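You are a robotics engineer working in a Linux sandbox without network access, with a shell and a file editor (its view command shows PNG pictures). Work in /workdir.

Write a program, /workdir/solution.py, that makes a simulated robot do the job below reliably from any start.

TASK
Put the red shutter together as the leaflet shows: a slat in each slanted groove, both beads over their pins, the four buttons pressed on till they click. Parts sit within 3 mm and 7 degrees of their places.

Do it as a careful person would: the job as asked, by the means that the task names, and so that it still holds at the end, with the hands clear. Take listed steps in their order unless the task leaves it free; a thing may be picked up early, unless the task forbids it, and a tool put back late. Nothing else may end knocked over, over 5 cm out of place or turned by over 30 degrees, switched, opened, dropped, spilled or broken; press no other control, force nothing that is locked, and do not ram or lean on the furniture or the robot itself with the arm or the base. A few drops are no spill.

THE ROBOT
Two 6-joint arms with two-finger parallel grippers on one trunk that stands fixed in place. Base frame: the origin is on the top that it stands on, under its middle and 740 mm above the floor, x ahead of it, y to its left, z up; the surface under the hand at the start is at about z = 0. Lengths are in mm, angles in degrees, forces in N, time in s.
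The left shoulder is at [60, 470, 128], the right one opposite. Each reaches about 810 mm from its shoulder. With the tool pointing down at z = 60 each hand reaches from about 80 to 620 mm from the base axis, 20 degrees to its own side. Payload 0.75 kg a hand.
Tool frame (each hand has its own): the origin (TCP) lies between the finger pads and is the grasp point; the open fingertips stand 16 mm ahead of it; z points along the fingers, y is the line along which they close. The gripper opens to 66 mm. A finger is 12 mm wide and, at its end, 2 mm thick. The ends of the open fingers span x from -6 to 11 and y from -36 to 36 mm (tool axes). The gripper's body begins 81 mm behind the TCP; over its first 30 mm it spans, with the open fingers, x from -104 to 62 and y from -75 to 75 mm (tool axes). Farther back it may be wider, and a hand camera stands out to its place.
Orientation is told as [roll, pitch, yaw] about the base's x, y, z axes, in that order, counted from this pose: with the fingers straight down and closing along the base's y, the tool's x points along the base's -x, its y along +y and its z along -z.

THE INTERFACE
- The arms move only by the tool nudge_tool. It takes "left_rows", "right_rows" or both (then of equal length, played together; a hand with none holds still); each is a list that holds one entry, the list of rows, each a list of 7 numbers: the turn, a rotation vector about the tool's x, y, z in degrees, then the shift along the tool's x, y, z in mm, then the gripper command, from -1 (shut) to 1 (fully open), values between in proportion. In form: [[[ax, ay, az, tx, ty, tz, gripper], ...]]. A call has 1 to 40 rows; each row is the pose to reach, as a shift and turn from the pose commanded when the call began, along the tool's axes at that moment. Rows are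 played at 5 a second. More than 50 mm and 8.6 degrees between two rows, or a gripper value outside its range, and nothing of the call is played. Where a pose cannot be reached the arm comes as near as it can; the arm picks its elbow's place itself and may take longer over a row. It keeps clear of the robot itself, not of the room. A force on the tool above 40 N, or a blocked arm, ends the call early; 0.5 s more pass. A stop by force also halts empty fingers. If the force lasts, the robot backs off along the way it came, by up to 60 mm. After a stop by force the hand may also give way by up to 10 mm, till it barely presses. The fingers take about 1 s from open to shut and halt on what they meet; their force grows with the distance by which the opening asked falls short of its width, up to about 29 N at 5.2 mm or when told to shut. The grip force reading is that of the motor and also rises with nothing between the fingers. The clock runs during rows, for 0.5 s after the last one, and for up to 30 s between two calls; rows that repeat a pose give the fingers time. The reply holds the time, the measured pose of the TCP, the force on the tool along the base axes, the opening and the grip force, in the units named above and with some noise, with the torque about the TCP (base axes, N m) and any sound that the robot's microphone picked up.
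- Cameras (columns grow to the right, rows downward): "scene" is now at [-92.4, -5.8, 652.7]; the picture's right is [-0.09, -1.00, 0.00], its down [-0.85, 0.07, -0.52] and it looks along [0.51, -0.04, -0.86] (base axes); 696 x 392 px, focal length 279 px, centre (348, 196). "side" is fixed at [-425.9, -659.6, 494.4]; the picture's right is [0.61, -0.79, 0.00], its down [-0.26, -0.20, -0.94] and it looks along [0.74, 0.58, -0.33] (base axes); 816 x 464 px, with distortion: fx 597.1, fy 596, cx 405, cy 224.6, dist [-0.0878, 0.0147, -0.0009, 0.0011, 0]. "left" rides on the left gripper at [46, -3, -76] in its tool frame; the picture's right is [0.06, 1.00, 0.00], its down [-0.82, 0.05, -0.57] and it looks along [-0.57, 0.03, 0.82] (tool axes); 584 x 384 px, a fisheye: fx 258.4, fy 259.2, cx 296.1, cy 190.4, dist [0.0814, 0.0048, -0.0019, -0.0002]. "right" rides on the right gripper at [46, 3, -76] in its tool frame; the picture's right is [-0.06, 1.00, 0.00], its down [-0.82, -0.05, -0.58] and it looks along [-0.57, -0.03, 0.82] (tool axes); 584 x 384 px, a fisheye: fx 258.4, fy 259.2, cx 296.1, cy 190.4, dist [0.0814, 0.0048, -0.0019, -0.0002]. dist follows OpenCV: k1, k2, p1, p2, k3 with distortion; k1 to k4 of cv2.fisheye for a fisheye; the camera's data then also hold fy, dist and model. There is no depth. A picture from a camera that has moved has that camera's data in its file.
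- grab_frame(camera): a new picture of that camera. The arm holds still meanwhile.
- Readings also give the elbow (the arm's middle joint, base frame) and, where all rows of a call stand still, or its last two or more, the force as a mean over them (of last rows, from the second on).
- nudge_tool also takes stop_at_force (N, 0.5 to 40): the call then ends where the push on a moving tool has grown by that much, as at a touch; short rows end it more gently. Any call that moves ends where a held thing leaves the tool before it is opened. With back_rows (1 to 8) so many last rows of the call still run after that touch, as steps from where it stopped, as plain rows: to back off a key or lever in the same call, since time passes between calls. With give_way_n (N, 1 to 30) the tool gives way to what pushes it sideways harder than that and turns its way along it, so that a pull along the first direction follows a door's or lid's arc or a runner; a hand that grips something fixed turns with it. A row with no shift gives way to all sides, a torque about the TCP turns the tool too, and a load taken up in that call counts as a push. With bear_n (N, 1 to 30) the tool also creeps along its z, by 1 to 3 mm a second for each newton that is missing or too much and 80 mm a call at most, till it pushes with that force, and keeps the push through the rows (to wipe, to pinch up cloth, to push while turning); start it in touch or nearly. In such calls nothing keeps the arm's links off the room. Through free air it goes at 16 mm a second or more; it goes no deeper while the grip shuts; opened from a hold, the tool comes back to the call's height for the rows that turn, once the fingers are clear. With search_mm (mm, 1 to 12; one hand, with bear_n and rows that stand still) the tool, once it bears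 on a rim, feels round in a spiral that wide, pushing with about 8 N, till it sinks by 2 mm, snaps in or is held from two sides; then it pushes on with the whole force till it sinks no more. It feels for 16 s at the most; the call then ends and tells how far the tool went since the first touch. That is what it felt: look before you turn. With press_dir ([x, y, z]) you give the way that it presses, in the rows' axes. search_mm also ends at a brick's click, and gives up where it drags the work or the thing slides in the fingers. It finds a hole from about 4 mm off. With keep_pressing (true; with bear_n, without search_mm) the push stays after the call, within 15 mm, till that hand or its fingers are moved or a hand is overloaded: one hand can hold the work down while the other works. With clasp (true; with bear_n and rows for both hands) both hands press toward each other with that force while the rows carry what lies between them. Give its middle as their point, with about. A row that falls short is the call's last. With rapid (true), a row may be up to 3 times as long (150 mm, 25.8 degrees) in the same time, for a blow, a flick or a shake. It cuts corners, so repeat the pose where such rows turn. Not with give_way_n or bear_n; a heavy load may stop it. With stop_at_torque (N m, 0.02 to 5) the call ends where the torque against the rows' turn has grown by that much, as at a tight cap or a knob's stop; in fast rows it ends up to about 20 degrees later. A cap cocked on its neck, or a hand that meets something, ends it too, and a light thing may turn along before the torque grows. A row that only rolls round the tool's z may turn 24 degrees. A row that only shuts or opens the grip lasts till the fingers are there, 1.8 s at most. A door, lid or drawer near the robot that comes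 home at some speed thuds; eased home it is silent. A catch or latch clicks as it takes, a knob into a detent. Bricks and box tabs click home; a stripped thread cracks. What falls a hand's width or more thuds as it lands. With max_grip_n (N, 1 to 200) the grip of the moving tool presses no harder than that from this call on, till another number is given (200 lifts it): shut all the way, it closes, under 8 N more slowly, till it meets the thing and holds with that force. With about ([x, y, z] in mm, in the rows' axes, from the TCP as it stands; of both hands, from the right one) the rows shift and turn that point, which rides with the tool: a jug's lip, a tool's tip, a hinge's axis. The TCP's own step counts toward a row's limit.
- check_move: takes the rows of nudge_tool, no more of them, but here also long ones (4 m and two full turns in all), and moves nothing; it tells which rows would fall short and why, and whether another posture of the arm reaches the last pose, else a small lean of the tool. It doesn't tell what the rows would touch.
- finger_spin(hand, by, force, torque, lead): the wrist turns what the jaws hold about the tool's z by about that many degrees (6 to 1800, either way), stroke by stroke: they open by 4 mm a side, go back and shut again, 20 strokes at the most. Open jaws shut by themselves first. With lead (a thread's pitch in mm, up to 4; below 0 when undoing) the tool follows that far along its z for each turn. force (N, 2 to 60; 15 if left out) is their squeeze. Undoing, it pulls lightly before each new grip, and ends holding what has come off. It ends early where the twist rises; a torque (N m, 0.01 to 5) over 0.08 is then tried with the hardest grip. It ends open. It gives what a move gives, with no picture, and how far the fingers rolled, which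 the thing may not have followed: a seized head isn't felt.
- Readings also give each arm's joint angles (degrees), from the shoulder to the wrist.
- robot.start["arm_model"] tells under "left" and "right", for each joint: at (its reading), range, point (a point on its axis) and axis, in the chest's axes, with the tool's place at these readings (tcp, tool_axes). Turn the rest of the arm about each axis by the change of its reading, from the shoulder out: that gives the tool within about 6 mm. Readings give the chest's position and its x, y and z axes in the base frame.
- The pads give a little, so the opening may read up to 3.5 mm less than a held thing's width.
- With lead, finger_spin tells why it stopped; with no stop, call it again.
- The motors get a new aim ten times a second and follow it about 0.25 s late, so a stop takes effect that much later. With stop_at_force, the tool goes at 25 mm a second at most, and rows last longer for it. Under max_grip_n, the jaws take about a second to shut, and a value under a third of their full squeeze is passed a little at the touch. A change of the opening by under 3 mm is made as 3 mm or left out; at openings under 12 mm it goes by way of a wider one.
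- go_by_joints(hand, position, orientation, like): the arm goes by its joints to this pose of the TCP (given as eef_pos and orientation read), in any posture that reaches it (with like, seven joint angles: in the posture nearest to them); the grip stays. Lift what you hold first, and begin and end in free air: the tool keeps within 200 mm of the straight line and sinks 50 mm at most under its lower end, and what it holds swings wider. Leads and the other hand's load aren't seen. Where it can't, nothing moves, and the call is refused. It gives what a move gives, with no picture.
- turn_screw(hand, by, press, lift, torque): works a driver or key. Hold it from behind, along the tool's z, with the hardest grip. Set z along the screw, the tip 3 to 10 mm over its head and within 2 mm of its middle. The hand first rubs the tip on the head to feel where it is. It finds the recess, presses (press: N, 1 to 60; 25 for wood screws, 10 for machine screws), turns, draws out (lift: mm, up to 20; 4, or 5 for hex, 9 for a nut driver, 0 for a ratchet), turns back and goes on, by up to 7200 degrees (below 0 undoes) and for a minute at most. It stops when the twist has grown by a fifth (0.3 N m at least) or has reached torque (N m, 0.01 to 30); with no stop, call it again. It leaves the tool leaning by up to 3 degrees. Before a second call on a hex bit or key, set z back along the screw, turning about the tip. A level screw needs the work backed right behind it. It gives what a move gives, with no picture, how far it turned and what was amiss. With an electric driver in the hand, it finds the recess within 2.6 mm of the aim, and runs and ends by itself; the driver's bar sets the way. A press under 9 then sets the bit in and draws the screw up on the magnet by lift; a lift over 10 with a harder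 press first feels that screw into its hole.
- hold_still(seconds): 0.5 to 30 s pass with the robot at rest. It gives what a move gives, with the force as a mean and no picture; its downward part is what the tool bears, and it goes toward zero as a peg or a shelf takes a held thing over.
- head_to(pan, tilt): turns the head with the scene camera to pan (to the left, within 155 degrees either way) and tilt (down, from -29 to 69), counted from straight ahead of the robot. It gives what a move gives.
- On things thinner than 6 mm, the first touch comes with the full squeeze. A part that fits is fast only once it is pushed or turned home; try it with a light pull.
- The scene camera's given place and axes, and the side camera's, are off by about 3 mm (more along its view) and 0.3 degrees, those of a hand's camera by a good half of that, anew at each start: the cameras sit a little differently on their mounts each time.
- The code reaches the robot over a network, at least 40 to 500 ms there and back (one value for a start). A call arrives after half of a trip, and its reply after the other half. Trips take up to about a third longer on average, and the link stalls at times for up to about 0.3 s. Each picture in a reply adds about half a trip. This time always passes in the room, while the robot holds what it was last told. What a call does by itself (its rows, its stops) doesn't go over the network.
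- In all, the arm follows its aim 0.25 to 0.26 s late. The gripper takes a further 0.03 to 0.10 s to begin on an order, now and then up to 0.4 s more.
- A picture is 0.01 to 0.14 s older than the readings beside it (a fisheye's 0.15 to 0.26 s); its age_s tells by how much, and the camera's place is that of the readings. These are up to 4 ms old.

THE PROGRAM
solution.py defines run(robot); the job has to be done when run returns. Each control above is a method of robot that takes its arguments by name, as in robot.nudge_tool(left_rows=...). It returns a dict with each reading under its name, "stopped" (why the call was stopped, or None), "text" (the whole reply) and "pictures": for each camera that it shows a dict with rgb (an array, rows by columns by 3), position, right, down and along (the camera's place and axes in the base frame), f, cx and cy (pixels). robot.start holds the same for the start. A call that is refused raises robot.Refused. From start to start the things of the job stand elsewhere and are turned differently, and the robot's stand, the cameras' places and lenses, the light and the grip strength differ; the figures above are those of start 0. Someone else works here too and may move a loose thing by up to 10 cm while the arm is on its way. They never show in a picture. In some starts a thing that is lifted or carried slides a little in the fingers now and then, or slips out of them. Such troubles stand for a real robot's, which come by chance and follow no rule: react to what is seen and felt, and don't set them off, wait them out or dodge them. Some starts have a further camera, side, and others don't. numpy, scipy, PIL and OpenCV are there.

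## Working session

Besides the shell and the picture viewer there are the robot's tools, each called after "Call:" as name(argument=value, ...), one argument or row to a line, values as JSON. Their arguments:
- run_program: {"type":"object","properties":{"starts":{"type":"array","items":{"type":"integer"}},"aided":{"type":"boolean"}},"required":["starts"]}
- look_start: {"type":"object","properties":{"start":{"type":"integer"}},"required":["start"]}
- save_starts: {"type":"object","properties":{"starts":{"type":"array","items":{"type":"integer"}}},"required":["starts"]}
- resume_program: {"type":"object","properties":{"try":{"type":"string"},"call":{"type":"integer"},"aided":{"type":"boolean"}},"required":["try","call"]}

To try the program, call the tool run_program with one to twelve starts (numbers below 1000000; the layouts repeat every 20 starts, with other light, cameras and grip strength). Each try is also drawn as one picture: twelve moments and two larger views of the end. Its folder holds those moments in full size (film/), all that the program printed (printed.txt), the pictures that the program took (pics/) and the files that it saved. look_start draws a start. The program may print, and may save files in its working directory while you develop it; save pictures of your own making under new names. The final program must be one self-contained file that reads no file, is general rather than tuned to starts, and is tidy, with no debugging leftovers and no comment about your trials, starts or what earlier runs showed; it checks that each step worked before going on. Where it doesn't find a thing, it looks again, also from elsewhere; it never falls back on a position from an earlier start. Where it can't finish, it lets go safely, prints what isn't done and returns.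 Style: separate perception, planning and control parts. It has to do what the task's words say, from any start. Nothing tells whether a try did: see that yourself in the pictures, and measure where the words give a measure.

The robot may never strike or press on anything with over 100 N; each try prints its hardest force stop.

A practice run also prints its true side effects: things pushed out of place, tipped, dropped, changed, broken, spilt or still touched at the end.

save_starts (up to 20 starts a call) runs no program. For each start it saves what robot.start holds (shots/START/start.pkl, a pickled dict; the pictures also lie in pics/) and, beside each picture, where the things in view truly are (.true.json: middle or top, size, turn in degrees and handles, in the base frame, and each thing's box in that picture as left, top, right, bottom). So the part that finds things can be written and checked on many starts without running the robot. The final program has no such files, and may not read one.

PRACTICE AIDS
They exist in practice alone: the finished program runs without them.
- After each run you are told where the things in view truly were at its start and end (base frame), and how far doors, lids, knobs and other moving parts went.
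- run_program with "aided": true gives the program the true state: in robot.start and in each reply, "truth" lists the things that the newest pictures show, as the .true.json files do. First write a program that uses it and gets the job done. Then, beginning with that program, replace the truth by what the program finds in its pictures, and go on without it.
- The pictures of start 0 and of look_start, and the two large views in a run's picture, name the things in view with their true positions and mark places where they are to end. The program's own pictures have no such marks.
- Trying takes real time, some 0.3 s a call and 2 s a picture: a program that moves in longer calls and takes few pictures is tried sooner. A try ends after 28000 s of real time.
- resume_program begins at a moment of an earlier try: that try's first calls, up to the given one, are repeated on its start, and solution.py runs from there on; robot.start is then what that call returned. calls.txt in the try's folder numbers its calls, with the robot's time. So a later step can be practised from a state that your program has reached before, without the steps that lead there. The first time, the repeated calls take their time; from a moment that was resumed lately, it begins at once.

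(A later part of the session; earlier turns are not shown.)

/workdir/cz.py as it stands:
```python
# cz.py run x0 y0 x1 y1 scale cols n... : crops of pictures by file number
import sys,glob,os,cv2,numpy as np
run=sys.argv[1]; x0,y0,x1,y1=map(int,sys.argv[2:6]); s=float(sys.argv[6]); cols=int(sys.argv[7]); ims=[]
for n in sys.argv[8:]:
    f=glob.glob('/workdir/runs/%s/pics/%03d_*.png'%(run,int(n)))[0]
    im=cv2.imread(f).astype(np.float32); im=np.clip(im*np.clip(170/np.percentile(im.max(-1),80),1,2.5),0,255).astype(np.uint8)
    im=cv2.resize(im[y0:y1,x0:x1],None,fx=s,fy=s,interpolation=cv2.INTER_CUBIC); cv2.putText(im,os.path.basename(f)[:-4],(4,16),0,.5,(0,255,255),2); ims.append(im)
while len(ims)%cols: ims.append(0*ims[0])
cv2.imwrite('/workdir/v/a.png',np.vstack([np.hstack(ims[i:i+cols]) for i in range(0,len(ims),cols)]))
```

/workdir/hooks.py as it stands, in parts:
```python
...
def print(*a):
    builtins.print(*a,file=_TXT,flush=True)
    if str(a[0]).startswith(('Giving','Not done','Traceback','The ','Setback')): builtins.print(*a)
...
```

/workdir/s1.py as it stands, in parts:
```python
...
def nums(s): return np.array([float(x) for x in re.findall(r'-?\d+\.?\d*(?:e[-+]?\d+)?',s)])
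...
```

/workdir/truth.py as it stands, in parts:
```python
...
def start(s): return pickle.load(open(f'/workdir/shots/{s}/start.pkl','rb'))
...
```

View /workdir/v/a.png

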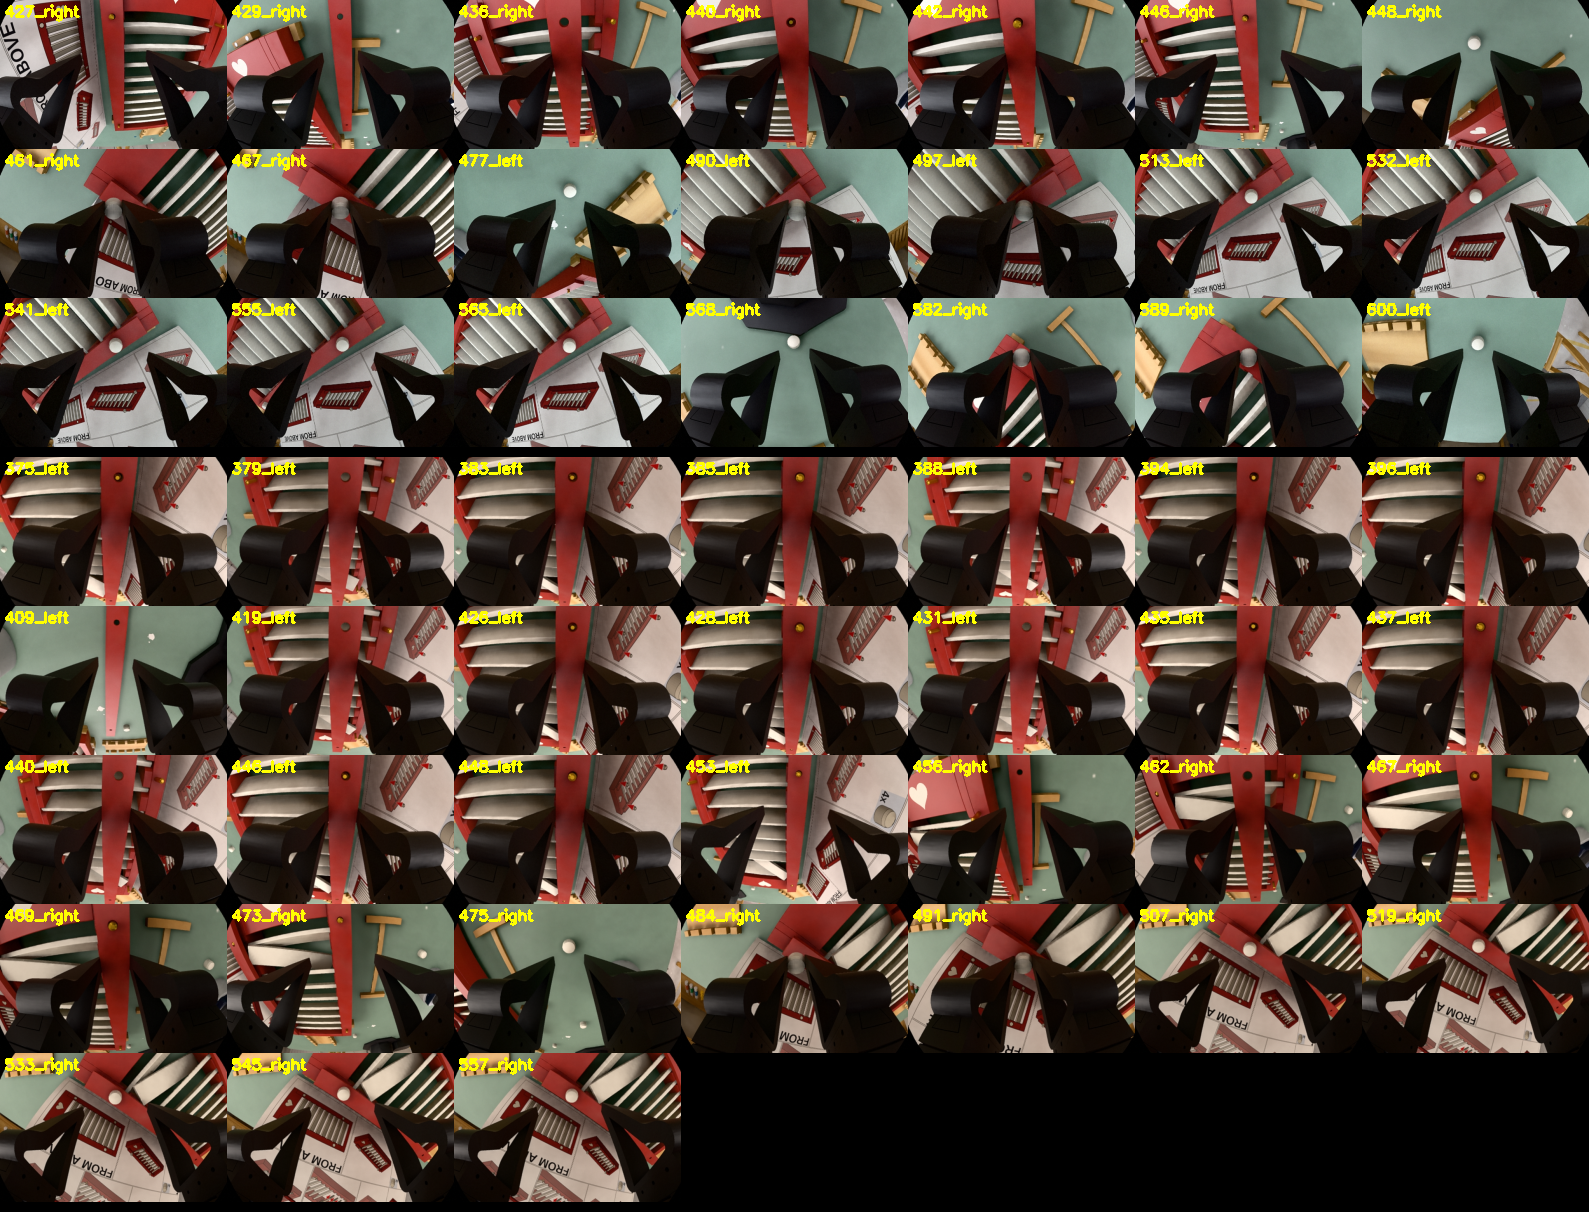

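```bash
cd /workdir && cat > s5.py <<'E'
import glob,re,sys,numpy as np
from s1 import nums
for pat in sys.argv[1:]:
  for f in sorted(glob.glob('/workdir/runs/%s_*/log.txt'%pat)):
    out=[];cur=None
    for l in open(f):
        if 'TAKE' in l:
            cur=None
            if 'button' in l: s=nums(l.split('->')[1].split(']')[0]); cur=dict(s=('F' if s[0]>0 else 'N')+('L' if s[1]>0 else 'R'),arm=l.split()[-3][0]+l.split()[-2],p=[],c=''); out.append(cur)
        elif cur is not None:
            if l.startswith('   push'): cur['p'].append((nums(l)[0],nums(l)[-1]))
            elif 'snap' in l or 'heard' in l: cur['c']='*'
            elif 'did not click' in l: cur['c']+='!'
    print(f.split('/')[-2],' | '.join('%s %s %s%s'%(o['s'],o['arm'],('n%d %.0f F%.0f'%(len(o['p']),*o['p'][-1])) if o['p'] else '-',o['c']) for o in out))
E
python3 s5.py 030 034 039; sed -n '/TAKE button/,$p' runs/039_start73/log.txt | cut -c1-170 | sed -n 14,40p
```

```text
030_start40 FR r0 - | FR r-40 - | FR r0 n3 17 F27* | FL l0 - | FL l0 - | FL l0 n3 17 F26* | NR r0 n2 12 F19* | NL l0 n1 7 F13*
030_start41 FR r0 - | FR r0 - | FR r0 n2 12 F18* | FL l-14 - | FL l14 n4 22 F32* | NR r-14 n2 12 F17* | NL l0 n2 12 F16*
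030_start42 FR r0 n3 17 F26* | FL l0 n1 7 F16* | NR r0 n2 12 F17* | NL l0 n2 12 F17*
030_start43 FR r0 - | FR r0 - | FR r0 n2 12 F17* | FL l14 n2 12 F20* | NR r-28 n2 12 F17* | NL l0 n3 17 F27*
030_start44 FR r0 n1 7 F15* | FL l14 - | FL l14 - | FL l14 n1 7 F15* | NR r0 n2 12 F17* | NL l0 n2 12 F17*
030_start45 FR r0 n1 7 F16* | FL l0 n2 12 F16* | NR r-28 - | NR r0 n2 12 F18* | NL r-28 - | NL r0 - | NL r0 n2 12 F17*
030_start46 FR r0 - | FR r0 n2 12 F19* | FL l-28 - | FL l14 - | FL l14 - | FL l14 n2 12 F16* | NR r0 n1 7 F13* | NL l0 n1 7 F14*
030_start47 FR r0 n2 12 F22* | FL l-14 n1 7 F10* | NR r0 n3 17 F21* | NL l-14 n2 12 F19*
030_start48 FR r28 n10 22 F26* | FL l0 n2 12 F20* | NR l-28 - | NR r0 n3 17 F21* | NL l0 n3 17 F22*
030_start49 FR r0 n1 7 F16* | FL l0 n2 12 F15* | NR r0 n1 7 F13* | NL l0 n2 12 F16*
030_start50 FR r0 n1 7 F14* | FL l0 n2 12 F20* | NR r0 n2 12 F13* | NL l0 n2 12 F18*
030_start51 FR r0 n3 17 F23* | FL l14 n2 12 F17* | NR r0 n3 17 F26* | NL l0 - | NL l0 - | NL l0 n2 12 F15*
034_start52 FR r28 - | FR r0 - | FR l-14 - | FR r0 n2 12 F19* | FL l14 - | FL l14 n1 7 F14* | NR r0 n3 17 F20* | NL l0 n2 12 F15*
034_start53 FR r0 n3 17 F25* | FL l0 n6 29 F29* | NR r-28 n3 17 F22* | NL l0 n1 7 F14*
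034_start54 FR r0 n2 12 F14* | FL l0 n1 7 F15* | NR r0 - | NR r-28 n2 12 F16* | NL l0 - | NL l0 n1 7 F10*
034_start55 FR r0 n1 7 F14* | FL l14 n2 12 F21* | NR r0 n3 17 F26* | NL l0 n3 17 F24*
034_start56 
034_start57 FR r0 n3 17 F25* | FL l14 n1 7 F13* | NR r0 n2 12 F19* | NL l0 n1 7 F17*
034_start58 FR r0 n1 7 F14* | FL l-14 n3 17 F23* | NR r0 n3 17 F26* | NL l0 n1 7 F14*
034_start59 FR r0 n2 12 F19* | FL l0 n1 7 F10* | NR r0 n3 17 F22* | NL l0 n1 7 F15*
034_start60 FR r0 n1 7 F19* | FL l0 - | FL l0 n1 7 F16* | NR r0 n2 12 F19* | NL l0 n2 12 F17*
034_start61 FR r0 n2 12 F17* | FL l-14 n3 17 F18* | NR r-14 n1 7 F12* | NL l0 n2 12 F16*
034_start62 FR r0 n1 7 F14* | FL l0 n2 12 F21* | NR r0 n3 17 F20* | NL l0 n2 12 F19*
034_start63 FR r0 n3 17 F21* | FL l14 n4 22 F28* | NR r-28 n2 12 F18* | NL l0 n3 17 F25*
039_start66 
039_start67 FR r0 n3 17 F25* | FL l-14 n1 7 F12* | NR r0 n3 17 F24* | NL l-14 n1 7 F10*
039_start69 FR r0 n2 12 F19* | FL l0 n2 12 F19* | NR r0 - | NR r0 n4 22 F31* | NL l0 n2 12 F17*
039_start70 FR r0 n1 7 F11* | FL l0 n3 17 F28* | NR r0 n3 17 F20* | NL l0 - | NL l0 n3 17 F23*
039_start71 FR r0 n1 7 F15* | FL l14 -
039_start73 FR r0 n2 12 F15* | FL l0 n3 17 F13* | NR r-28 n2 12 F22* | NL l0 n2 12 F16*
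   p93 stage [ 0.6 -0.3  1.4  0.   0.1 -0.2] F [8.0, -8.1, 9.4] d [-0.   0.1 -0.  -0.  -0.   0. ] 25/0.81 
   last [ 0.6 -0.3  1.4  0.   0.1 -0.2] F [8.0, -8.1, 9.4]
   push 7.0 [479.3, 101.6, 92.7] [5.0, -5.3, 3.8]
   push 12.0 [479.4, 101.9, 92.4] [8.5, -9.5, 10.7]
  [397] nudge_tool  heard: snap
   push 17.0 [479.1, 101.9, 91.5] [5.6, -4.9, 12.6]
c398 p93 TAKE button [ 112. -365.    8.] -> [ -86. -130.   68.] right -28 t=1044
   stand d -0.1 calls 2 F [1.6, 0.9, 15.2]
   p95 held d [ 0.4 -0.1 -0.   0.   0.  -0. ] 29/0.97 
   above [ 0.9 -0.2 13.5 -0.  -0.3 -0.2] right
   p96 stage [ 0.2 -0.1  2.   0.  -0.3 -0.3] F [1.5, 2.1, 4.4] d [ 0. -0. -0.  0.  0. -0.] 23/0.82 
   last [ 0.2 -0.1  2.   0.  -0.3 -0.3] F [1.5, 2.1, 4.4]
   push 7.0 [305.8, -153.9, 90.0] [4.5, 5.3, 15.3]
  [428] nudge_tool  heard: snap
   push 12.0 [305.8, -153.3, 89.1] [5.4, 6.0, 21.6]
c429 p96 TAKE button [295. 450.   8.] -> [-86. 130.  68.] left 0 t=1115
   stand d -0.3 calls 2 F [-1.1, 1.2, 15.8]
   p98 held d [ 0.4  0.1  0.   0.  -0.   0. ] 35/0.95 
   above [ 0.   0.5 14.3  0.  -0.1 -0.2] left
   p99 stage [-0.3  0.1  1.9 -0.  -0.2 -0.1] F [0.2, -1.3, 6.6] d [-0. -0.  0. -0. -0. -0.] 34/0.94 
   last [-0.3  0.1  1.9 -0.  -0.2 -0.1] F [0.2, -1.3, 6.6]
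   push 7.0 [307.6, 101.3, 92.2] [1.0, -0.9, 12.9]
  [458] nudge_tool  heard: snap
   push 12.0 [307.6, 101.7, 91.7] [-1.7, 3.0, 15.9]
END real 1041 cpu 164
```

```bash
cd /workdir && python3 cz.py 038_start73 250 80 350 180 3 5 513 532 541 555 565; awk 'NR>=440 && NR<=515 {printf "%s:%s%s ", $1,$2,($4=="grab_frame"?"P":($4=="go_by_joints"?"J":""))}' runs/038_start73/calls.txt; python3 - <<'E'
import json
for n in (477,490,497,513,532,541,555,565):
    import glob; d=json.load(open(glob.glob('/workdir/runs/038_start73/pics/%d_*.json'%n)[0])); print(n,d['position'],d['along'],[k for k in d])
E
```

```text
440:1178.7 441:1180.6 442:1183.0 443:1184.4 444:1185.8 445:1186.2P 446:1188.1 447:1190.9 448:1192.7 449:1195.0 450:1197.4 451:1198.7 452:1200.0 453:1201.3 454:1202.7 455:1204.0 456:1205.4 457:1207.9 458:1209.9 459:1212.0 460:1212.3P 461:1214.8 462:1217.2 463:1219.4 464:1220.7 465:1222.1 466:1223.4 467:1224.7 468:1226.1 469:1227.5 470:1228.8 471:1231.3 472:1233.6 473:1235.0 474:1236.3 475:1237.6 476:1240.2 477:1242.1 478:1244.2 479:1244.7P 480:1247.0 481:1249.4 482:1251.8 483:1253.0 484:1254.4 485:1257.0 486:1258.9 487:1261.0 488:1261.5P 489:1263.8 490:1266.1 491:1268.3 492:1269.6 493:1271.0 494:1272.4 495:1273.8 496:1275.3 497:1277.9 498:1279.0J 499:1280.9 500:1283.1 501:1283.4P 502:1285.8 503:1288.2 504:1290.6 505:1291.9 506:1293.2 507:1294.5 508:1297.2 509:1299.1 510:1301.2 511:1301.6P 512:1309.0 513:1313.1 514:1313.5P 515:1316.1 477 [168.8, 322.2, 144.2] [0.28, -0.489, -0.8262] ['position', 'right', 'down', 'along', 'f', 'cx', 'cy', 'fy', 'dist', 'model', 'age_s']
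490 [443.7, 161.3, 177.8] [0.4405, -0.3491, -0.8271] ['position', 'right', 'down', 'along', 'f', 'cx', 'cy', 'fy', 'dist', 'model', 'age_s']
497 [442.2, 130.4, 154.6] [0.4251, -0.3443, -0.8372] ['position', 'right', 'down', 'along', 'f', 'cx', 'cy', 'fy', 'dist', 'model', 'age_s']
513 [440.6, 129.4, 201.3] [0.4277, -0.3402, -0.8375] ['position', 'right', 'down', 'along', 'f', 'cx', 'cy', 'fy', 'dist', 'model', 'age_s']
532 [442.4, 132.5, 202.5] [0.4302, -0.3397, -0.8363] ['position', 'right', 'down', 'along', 'f', 'cx', 'cy', 'fy', 'dist', 'model', 'age_s']
541 [441.9, 129.4, 198.5] [0.4276, -0.3392, -0.8379] ['position', 'right', 'down', 'along', 'f', 'cx', 'cy', 'fy', 'dist', 'model', 'age_s']
555 [442.6, 129.3, 201.7] [0.4275, -0.3399, -0.8377] ['position', 'right', 'down', 'along', 'f', 'cx', 'cy', 'fy', 'dist', 'model', 'age_s']
565 [441.2, 130.8, 200.7] [0.4284, -0.3416, -0.8365] ['position', 'right', 'down', 'along', 'f', 'cx', 'cy', 'fy', 'dist', 'model', 'age_s']
```

View /workdir/v/a.png

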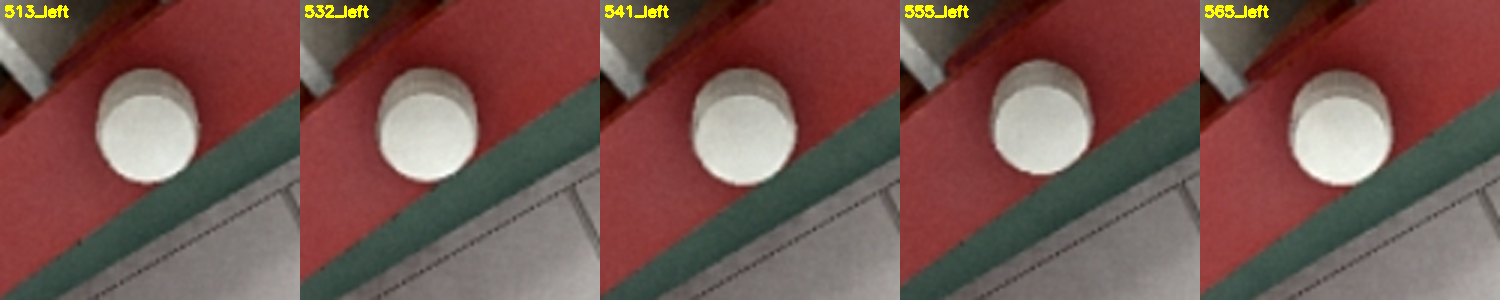

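```bash
cd /workdir && cat > solution.py <<'E'
def show(tag,r):
    print(tag,{k:r.get(k) for k in('left_eef_pos','left_orientation','left_wrist_force','left_ft_torque','left_joint angles','heard','stopped')})
    for t in r.get('truth') or []:
        if 'button' in str(t) and t.get('middle',[0])[0]>400: print('   ',t)
def run(robot):
    print(robot.start['text'][-500:]); show('start',robot.start)
    show('pic',robot.grab_frame(camera='scene'))
    for dz in(-5,-5,-10,-20):
        show('up',robot.nudge_tool(left_rows=[[[0,0,0,0,0,dz,-1]]*2]))
    robot.nudge_tool(left_rows=[[[0,0,0,0,0,-10,1]]*4])
    show('pic',robot.grab_frame(camera='left'))
E
```

```text
(no output)
```

Call:
resume_program(
  try="038_start73",
  call=456,
  aided=true,
)

```text
start 73: the program ran to its end; ended at 1214 s after 7 calls; force stops 0; side effects: none; picture: runs/040_start73/film.png
truly, at the start (base frame, mm): shutter slat middle [316.0, 356.0, 24.0], turned -90.0 degrees; shutter slat middle [314.0, 322.0, 24.0], turned -90.0 degrees; shutter slat middle [312.0, 288.0, 24.0], turned -90.0 degrees; shutter slat middle [310.0, 254.0, 24.0], turned -90.0 degrees; shutter slat middle [308.0, 220.0, 24.0], turned -90.0 degrees; shutter slat middle [466.0, -321.0, 24.0], turned -90.0 degrees; shutter slat middle [463.0, -355.0, 24.0], turned -90.0 degrees; shutter slat middle [461.0, -388.0, 24.0], turned -90.0 degrees; shutter slat middle [458.0, -422.0, 24.0], turned -90.0 degrees; cover bead middle [187.0, -88.0, 17.0], turned -97.0 degrees; cover bead middle [236.0, -94.0, 17.0], turned -97.0 degrees; wooden button middle [186.0, 282.0, 8.0], turned 161.0 degrees; wooden button middle [291.0, 452.0, 8.0], turned -151.0 degrees; wooden button middle [253.0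, -312.0, 8.0], turned -169.0 degrees; wooden button middle [115.0, -365.0, 8.0], turned 146.0 degrees; slat comb middle [312.0, 288.0, 9.0], turned -94.0 degrees
truly, at the end (base frame, mm): shutter slat middle [389.0, -5.0, 32.0], turned -90.0 degrees; shutter slat middle [389.0, 28.0, 32.0], turned -90.0 degrees; shutter slat middle [389.0, 61.0, 32.0], turned -90.0 degrees; shutter slat middle [389.0, 94.0, 32.0], turned -90.0 degrees; shutter slat middle [389.0, 126.0, 32.0], turned -90.0 degrees; shutter slat middle [390.0, -38.0, 32.0], turned 90.0 degrees; shutter slat middle [389.0, -71.0, 32.0], turned 90.0 degrees; shutter slat middle [389.0, -104.0, 32.0], turned 90.0 degrees; shutter slat middle [390.0, -137.0, 32.0], turned 90.0 degrees; cover bead middle [475.0, -28.0, 56.0], turned -90.0 degrees; cover bead middle [303.0, -30.0, 56.0], turned -90.0 degrees; wooden button middle [475.0, 101.0, 68.0], turned 178.0 degrees; wooden button middle [291.0, 452.0, 8.0], turned -151.0 degrees; wooden button middle [476.0, -159.0, 68.0], turned -163.0 degrees; wooden button middle [115.0, -365.0, 8.0], turned 146.0 degrees; leaflet middle [614.0, 3.0, 133.0], turned -93.0 degrees
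 288.0]
right_eef_pos: [271.4, -467.5, 229.6]
right_orientation: [0.4, -1.2, 2.2]
right_wrist_force: [-0.2, -0.2, -0.1]
right_ft_torque: [0.02, 0.05, -0.01]
right_width: 0.0
right_grasp_force: 20.3
right_joint angles: [0.3, -28.8, 0.0, 117.0, 0.4, 90.7, -1.9]
right_elbow: [-31.9, -469.7, 420.1]
left joints allow a turn about the tool's z of: [170.0, -170.0]
chest position: [0.0, -0.0, 128.0]
chest axes: [[1.0, 0.0, 0.0004], [0.0, 1.0, 0.0001], [-0.0004, -0.0001, 1.0]]
head pan, tilt: [0.0, 62.1]
start {'left_eef_pos': [476.4, 102.9, 91.5], 'left_orientation': [1.3, 1.8, -44.8], 'left_wrist_force': [13.7, -12.2, 28.2], 'left_ft_torque': [0.04, 0.08, -0.03], 'left_joint angles': [41.9, 47.3, 0.0, 42.0, -1.4, 92.4, -3.0], 'heard': None, 'stopped': None}
pic {'left_eef_pos': None, 'left_orientation': None, 'left_wrist_force': None, 'left_ft_torque': None, 'left_joint angles': None, 'heard': None, 'stopped': None}
up {'left_eef_pos': [476.4, 102.9, 91.5], 'left_orientation': [1.3, 1.8, -44.8], 'left_wrist_force': [5.1, -3.5, 20.0], 'left_ft_torque': [-0.34, -0.31, -0.01], 'left_joint angles': [41.9, 47.3, 0.0, 42.0, -1.4, 92.4, -3.0], 'heard': None, 'stopped': None}
up {'left_eef_pos': [476.4, 102.9, 91.6], 'left_orientation': [1.2, 2.1, -44.8], 'left_wrist_force': [1.0, -0.9, 14.1], 'left_ft_torque': [-0.34, -0.41, 0.0], 'left_joint angles': [41.9, 47.8, 0.0, 41.1, -1.4, 93.2, -3.0], 'heard': None, 'stopped': None}
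up {'left_eef_pos': [472.6, 106.2, 91.6], 'left_orientation': [1.1, 4.3, -44.7], 'left_wrist_force': [-4.3, 4.0, 9.1], 'left_ft_torque': [-0.24, -0.29, -0.01], 'left_joint angles': [41.9, 48.8, 0.0, 39.3, -1.3, 96.2, -3.0], 'heard': None, 'stopped': None}
up {'left_eef_pos': [469.6, 108.8, 96.4], 'left_orientation': [1.0, 6.9, -44.6], 'left_wrist_force': [-12.8, 11.8, -2.7], 'left_ft_torque': [-0.13, -0.21, 0.01], 'left_joint angles': [41.9, 51.1, 0.0, 34.3, -1.3, 101.5, -3.0], 'heard': None, 'stopped': None}
pic {'left_eef_pos': None, 'left_orientation': None, 'left_wrist_force': None, 'left_ft_torque': None, 'left_joint angles': None, 'heard': None, 'stopped': None}
```

```bash
cd /workdir && cat > solution.py <<'E'
def show(tag,r):
    print(tag,[r.get(k) for k in('left_eef_pos','left_wrist_force','heard','stopped')],[t.get('middle') for t in r.get('truth') or [] if 'button' in str(t) and t.get('middle',[0])[0]>400])
def run(robot):
    show('start',robot.start)
    for i in range(12):
        show('down',robot.nudge_tool(left_rows=[[[0,0,0,0,0,2.5,-1]]*2]))
    robot.nudge_tool(left_rows=[[[0,0,0,0,0,-25,-1],[0,0,0,0,0,-50,-1],[0,0,0,0,0,-70,-1]]])
    robot.nudge_tool(left_rows=[[[0,0,0,0,0,0,1]]*4])
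    r=robot.grab_frame(camera='left'); show('pic',r); print(r.get('truth'))
E
cp solution.py x_click.py; cat > solution.py <<'E'
def run(robot):
    print([robot.start.get(k) for k in('left_eef_pos','left_wrist_force','heard','stopped')])
    robot.nudge_tool(left_rows=[[[0,0,0,0,0,0,1]]*4])
    r=robot.grab_frame(camera='left'); print(list(r), str(r.get('truth'))[-600:])
E
```

```text
(no output)
```

Call:
resume_program(
  try="038_start73",
  call=447,
  aided=true,
)

```text
start 73: the program ran to its end; ended at 1194 s after 2 calls; force stops 0; side effects: none; picture: runs/041_start73/film.png
truly, at the start (base frame, mm): shutter slat middle [316.0, 356.0, 24.0], turned -90.0 degrees; shutter slat middle [314.0, 322.0, 24.0], turned -90.0 degrees; shutter slat middle [312.0, 288.0, 24.0], turned -90.0 degrees; shutter slat middle [310.0, 254.0, 24.0], turned -90.0 degrees; shutter slat middle [308.0, 220.0, 24.0], turned -90.0 degrees; shutter slat middle [466.0, -321.0, 24.0], turned -90.0 degrees; shutter slat middle [463.0, -355.0, 24.0], turned -90.0 degrees; shutter slat middle [461.0, -388.0, 24.0], turned -90.0 degrees; shutter slat middle [458.0, -422.0, 24.0], turned -90.0 degrees; cover bead middle [187.0, -88.0, 17.0], turned -97.0 degrees; cover bead middle [236.0, -94.0, 17.0], turned -97.0 degrees; wooden button middle [186.0, 282.0, 8.0], turned 161.0 degrees; wooden button middle [291.0, 452.0, 8.0], turned -151.0 degrees; wooden button middle [253.0, -312.0, 8.0], turned -169.0 degrees; wooden button middle [115.0, -365.0, 8.0], turned 146.0 degrees; slat comb middle [312.0, 288.0, 9.0], turned -94.0 degrees
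truly, at the end (base frame, mm): shutter slat middle [389.0, -5.0, 32.0], turned -90.0 degrees; shutter slat middle [389.0, 28.0, 32.0], turned -90.0 degrees; shutter slat middle [389.0, 61.0, 32.0], turned -90.0 degrees; shutter slat middle [389.0, 94.0, 32.0], turned -90.0 degrees; shutter slat middle [389.0, 126.0, 32.0], turned -90.0 degrees; shutter slat middle [390.0, -38.0, 32.0], turned 90.0 degrees; shutter slat middle [389.0, -71.0, 32.0], turned 90.0 degrees; shutter slat middle [389.0, -104.0, 32.0], turned 90.0 degrees; shutter slat middle [390.0, -137.0, 32.0], turned 90.0 degrees; cover bead middle [475.0, -28.0, 56.0], turned -90.0 degrees; cover bead middle [303.0, -30.0, 56.0], turned -90.0 degrees; wooden button middle [475.0, 101.0, 68.0], turned 178.0 degrees; wooden button middle [291.0, 452.0, 8.0], turned -151.0 degrees; wooden button middle [476.0, -159.0, 68.0], turned -163.0 degrees; wooden button middle [115.0, -365.0, 8.0], turned 146.0 degrees; leaflet middle [614.0, 3.0, 133.0], turned -93.0 degrees
[[474.1, 101.5, 121.1], [-6.2, 5.2, -0.8], None, None]
['stopped', 'text', 'taken', 'truth', 'pictures'] 8.0, 'tilt': 0, 'foot_top_z': [60.0, 76.0]}, {'name': 'wooden button', 'centre': [291.0, 452.0, 8.0], 'size': [18.0, 18.0, 16.0], 'yaw': -151.0, 'tilt': 0, 'foot_top_z': [0.0, 16.0]}, {'name': 'wooden button', 'centre': [476.0, -159.0, 68.0], 'size': [18.0, 18.0, 16.0], 'yaw': -163.0, 'tilt': 0, 'foot_top_z': [60.0, 76.0]}, {'name': 'wooden button', 'centre': [115.0, -365.0, 8.0], 'size': [18.0, 18.0, 16.0], 'yaw': 146.0, 'tilt': 0, 'foot_top_z': [0.0, 16.0]}, {'name': 'leaflet', 'centre': [614.0, 3.0, 133.0], 'size': [420.0, 193.0, 265.0], 'yaw': -93.0, 'tilt': 0, 'foot_top_z': [0.0, 265.0]}]
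```

```bash
cd /workdir && cat > solution.py <<'E'
def show(tag,r):
    print(tag,[r.get(k) for k in('clock','left_eef_pos','left_wrist_force','heard','stopped')],[t['centre'] for t in r.get('truth') or [] if 'button' in t['name'] and t['centre'][0]>400 and t['centre'][1]>0],[l for l in r['text'].split('\n') if not l.startswith(('clock','left','right','chest','head pan'))])
def run(robot):
    show('start',robot.start)
    show('pic',robot.grab_frame(camera='left'))
    show('hold',robot.hold_still(seconds=1))
    show('pic',robot.grab_frame(camera='left'))
    show('open',robot.nudge_tool(left_rows=[[[0,0,0,0,0,0,-.15]]*2]))
    show('pic',robot.grab_frame(camera='left'))
E
```

```text
(no output)
```

Call:
resume_program(
  try="038_start73",
  call=444,
  aided=true,
)

```text
start 73: the program ran to its end; ended at 1191 s after 5 calls; force stops 0; side effects: ls bead0 is still touched; picture: runs/042_start73/film.png
truly, at the start (base frame, mm): shutter slat middle [316.0, 356.0, 24.0], turned -90.0 degrees; shutter slat middle [314.0, 322.0, 24.0], turned -90.0 degrees; shutter slat middle [312.0, 288.0, 24.0], turned -90.0 degrees; shutter slat middle [310.0, 254.0, 24.0], turned -90.0 degrees; shutter slat middle [308.0, 220.0, 24.0], turned -90.0 degrees; shutter slat middle [466.0, -321.0, 24.0], turned -90.0 degrees; shutter slat middle [463.0, -355.0, 24.0], turned -90.0 degrees; shutter slat middle [461.0, -388.0, 24.0], turned -90.0 degrees; shutter slat middle [458.0, -422.0, 24.0], turned -90.0 degrees; cover bead middle [187.0, -88.0, 17.0], turned -97.0 degrees; cover bead middle [236.0, -94.0, 17.0], turned -97.0 degrees; wooden button middle [186.0, 282.0, 8.0], turned 161.0 degrees; wooden button middle [291.0, 452.0, 8.0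], turned -151.0 degrees; wooden button middle [253.0, -312.0, 8.0], turned -169.0 degrees; wooden button middle [115.0, -365.0, 8.0], turned 146.0 degrees; slat comb middle [312.0, 288.0, 9.0], turned -94.0 degrees
truly, at the end (base frame, mm): shutter slat middle [389.0, -5.0, 32.0], turned -90.0 degrees; shutter slat middle [389.0, 28.0, 32.0], turned -90.0 degrees; shutter slat middle [389.0, 61.0, 32.0], turned -90.0 degrees; shutter slat middle [389.0, 94.0, 32.0], turned -90.0 degrees; shutter slat middle [389.0, 126.0, 32.0], turned -90.0 degrees; shutter slat middle [390.0, -38.0, 32.0], turned 90.0 degrees; shutter slat middle [389.0, -71.0, 32.0], turned 90.0 degrees; shutter slat middle [389.0, -104.0, 32.0], turned 90.0 degrees; shutter slat middle [390.0, -137.0, 32.0], turned 90.0 degrees; cover bead middle [475.0, -28.0, 56.0], turned -90.0 degrees; cover bead middle [303.0, -30.0, 56.0], turned -90.0 degrees; wooden button middle [475.0, 101.0, 68.0], turned 177.0 degrees; wooden button middle [291.0, 452.0, 8.0], turned -151.0 degrees; wooden button middle [476.0, -159.0, 68.0], turned -163.0 degrees; wooden button middle [115.0, -365.0, 8.0], turned 146.0 degrees; leaflet middle [614.0, 3.0, 133.0], turned -93.0 degrees
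start [1185.8, [476.8, 103.0, 77.9], [9.3, -8.4, 11.9], None, None] [[475.0, 101.0, 69.0]] []
pic [None, None, None, None, None] [[475.0, 101.0, 68.0]] ['taken']
hold [1188.4, [476.6, 103.1, 77.0], [7.0, -5.8, 10.8], None, None] [[475.0, 101.0, 68.0]] []
pic [None, None, None, None, None] [[475.0, 101.0, 68.0]] ['taken']
open [1190.5, [474.2, 101.7, 75.8], [-3.1, 1.1, 8.0], None, None] [[475.0, 101.0, 68.0]] []
pic [None, None, None, None, None] [[475.0, 101.0, 68.0]] ['taken']
```

```bash
cd /workdir
cat > solution.py <<'E'
import time
def show(tag,r):
    print(tag,[r.get(k) for k in('clock','left_eef_pos','left_wrist_force','heard','stopped')],[t['centre'] for t in r.get('truth') or [] if 'button' in t['name'] and t['centre'][0]>400 and t['centre'][1]>0])
def run(robot):
    show('start',robot.start)
    time.sleep(3)
    show('hold',robot.hold_still(seconds=.5))
    show('pic',robot.grab_frame(camera='left'))
    show('hold',robot.hold_still(seconds=.5))
E
```

```text
(no output)
```

Call:
resume_program(
  try="038_start73",
  call=444,
  aided=true,
)

```text
start 73: the program ran to its end; ended at 1192 s after 3 calls; force stops 0; side effects: ls button0 is still touched; picture: runs/043_start73/film.png
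truly, at the start (base frame, mm): shutter slat middle [316.0, 356.0, 24.0], turned -90.0 degrees; shutter slat middle [314.0, 322.0, 24.0], turned -90.0 degrees; shutter slat middle [312.0, 288.0, 24.0], turned -90.0 degrees; shutter slat middle [310.0, 254.0, 24.0], turned -90.0 degrees; shutter slat middle [308.0, 220.0, 24.0], turned -90.0 degrees; shutter slat middle [466.0, -321.0, 24.0], turned -90.0 degrees; shutter slat middle [463.0, -355.0, 24.0], turned -90.0 degrees; shutter slat middle [461.0, -388.0, 24.0], turned -90.0 degrees; shutter slat middle [458.0, -422.0, 24.0], turned -90.0 degrees; cover bead middle [187.0, -88.0, 17.0], turned -97.0 degrees; cover bead middle [236.0, -94.0, 17.0], turned -97.0 degrees; wooden button middle [186.0, 282.0, 8.0], turned 161.0 degrees; wooden button middle [291.0, 452.0, 8.0], turned -151.0 degrees; wooden button middle [253.0, -312.0, 8.0], turned -169.0 degrees; wooden button middle [115.0, -365.0, 8.0], turned 146.0 degrees; slat comb middle [312.0, 288.0, 9.0], turned -94.0 degrees
truly, at the end (base frame, mm): shutter slat middle [389.0, -5.0, 32.0], turned -90.0 degrees; shutter slat middle [389.0, 28.0, 32.0], turned -90.0 degrees; shutter slat middle [389.0, 61.0, 32.0], turned -90.0 degrees; shutter slat middle [389.0, 94.0, 32.0], turned -90.0 degrees; shutter slat middle [389.0, 126.0, 32.0], turned -90.0 degrees; shutter slat middle [390.0, -38.0, 32.0], turned 90.0 degrees; shutter slat middle [389.0, -71.0, 32.0], turned 90.0 degrees; shutter slat middle [389.0, -104.0, 32.0], turned 90.0 degrees; shutter slat middle [390.0, -137.0, 32.0], turned 90.0 degrees; cover bead middle [475.0, -29.0, 56.0], turned -90.0 degrees; cover bead middle [303.0, -30.0, 56.0], turned -90.0 degrees; wooden button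 middle [475.0, 101.0, 68.0], turned 177.0 degrees; wooden button middle [291.0, 452.0, 8.0], turned -151.0 degrees; wooden button middle [476.0, -159.0, 68.0], turned -163.0 degrees; wooden button middle [115.0, -365.0, 8.0], turned 146.0 degrees; leaflet middle [614.0, 3.0, 133.0], turned -93.0 degrees
start [1185.8, [476.8, 103.0, 77.9], [9.3, -8.4, 11.9], None, None] [[475.0, 101.0, 69.0]]
hold [1190.2, [476.6, 103.3, 77.1], [7.1, -7.0, 10.3], 'snap', None] [[475.0, 101.0, 68.0]]
pic [None, None, None, None, None] [[475.0, 101.0, 68.0]]
hold [1192.3, [476.6, 103.3, 77.1], [7.8, -6.5, 10.5], None, None] [[475.0, 101.0, 68.0]]
```

```bash
cd /workdir; ls; wc -l src/*.py; cat mk.sh
```

```text
bak
base_dev.py
bt.py
cl.py
cs.py
cz.py
dev.py
dry.py
e1.py
e2.py
e3.py
e4.py
ed.py
exp1.py
exp10.py
exp11.py
exp12.py
exp13.py
exp14.py
exp15.py
exp15a.py
exp16.py
exp17.py
exp18.py
exp19.py
exp2.py
exp3.py
exp4.py
exp5.py
exp6.py
exp7.py
exp8.py
exp9.py
geo.py
hooks.py
kin1.py
lint.py
meas1.py
meas2.py
mk.sh
mkres.py
off.py
pics
plot.py
replay.py
res.py
runs
s1.py
s2.py
s3.py
s4.py
s5.py
sheet.py
shots
smoke.py
solution.py
src
start0
t1.py
t10.py
t11.py
t12.py
t13.py
t14.py
t15.py
t16.py
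t17.py
t18.py
t19.py
t2.py
t20.py
t21.py
t22.py
t23.py
t24.py
t25.py
t26.py
t27.py
t28.py
t29.py
t3.py
t30.py
t31.py
t32.py
t33.py
t34.py
t35.py
t36.py
t37.py
t38.py
t4.py
t40.py
t41.py
t42.py
t43.py
t44.py
t45.py
t46.py
t47.py
t48.py
t49.py
t5.py
t50.py
t51.py
t52.py
t53.py
t54.py
t55.py
t56.py
t57.py
t58.py
t59.py
t6.py
t60.py
t61.py
t7.py
t8.py
t9.py
truth.py
v
x_click.py
   17 src/00_head.py
  126 src/a_geometry.py
   40 src/b_parts.py
  191 src/c_vision.py
   54 src/d_shapes.py
   96 src/d_x_search.py
  219 src/d_y_bench.py
  150 src/e_kinematics.py
  139 src/f_planning.py
  195 src/f_z_plans.py
  168 src/g_arm.py
  424 src/h_job.py
 1819 total
#!/bin/sh
# dev build: mk.sh [extra files...]
cd /workdir; cat src/*.py hooks.py "$@" > solution.py; echo "SETBACKS=${SB:-6}" >> solution.py; python3 -c "import ast;ast.parse(open('solution.py').read())"
```

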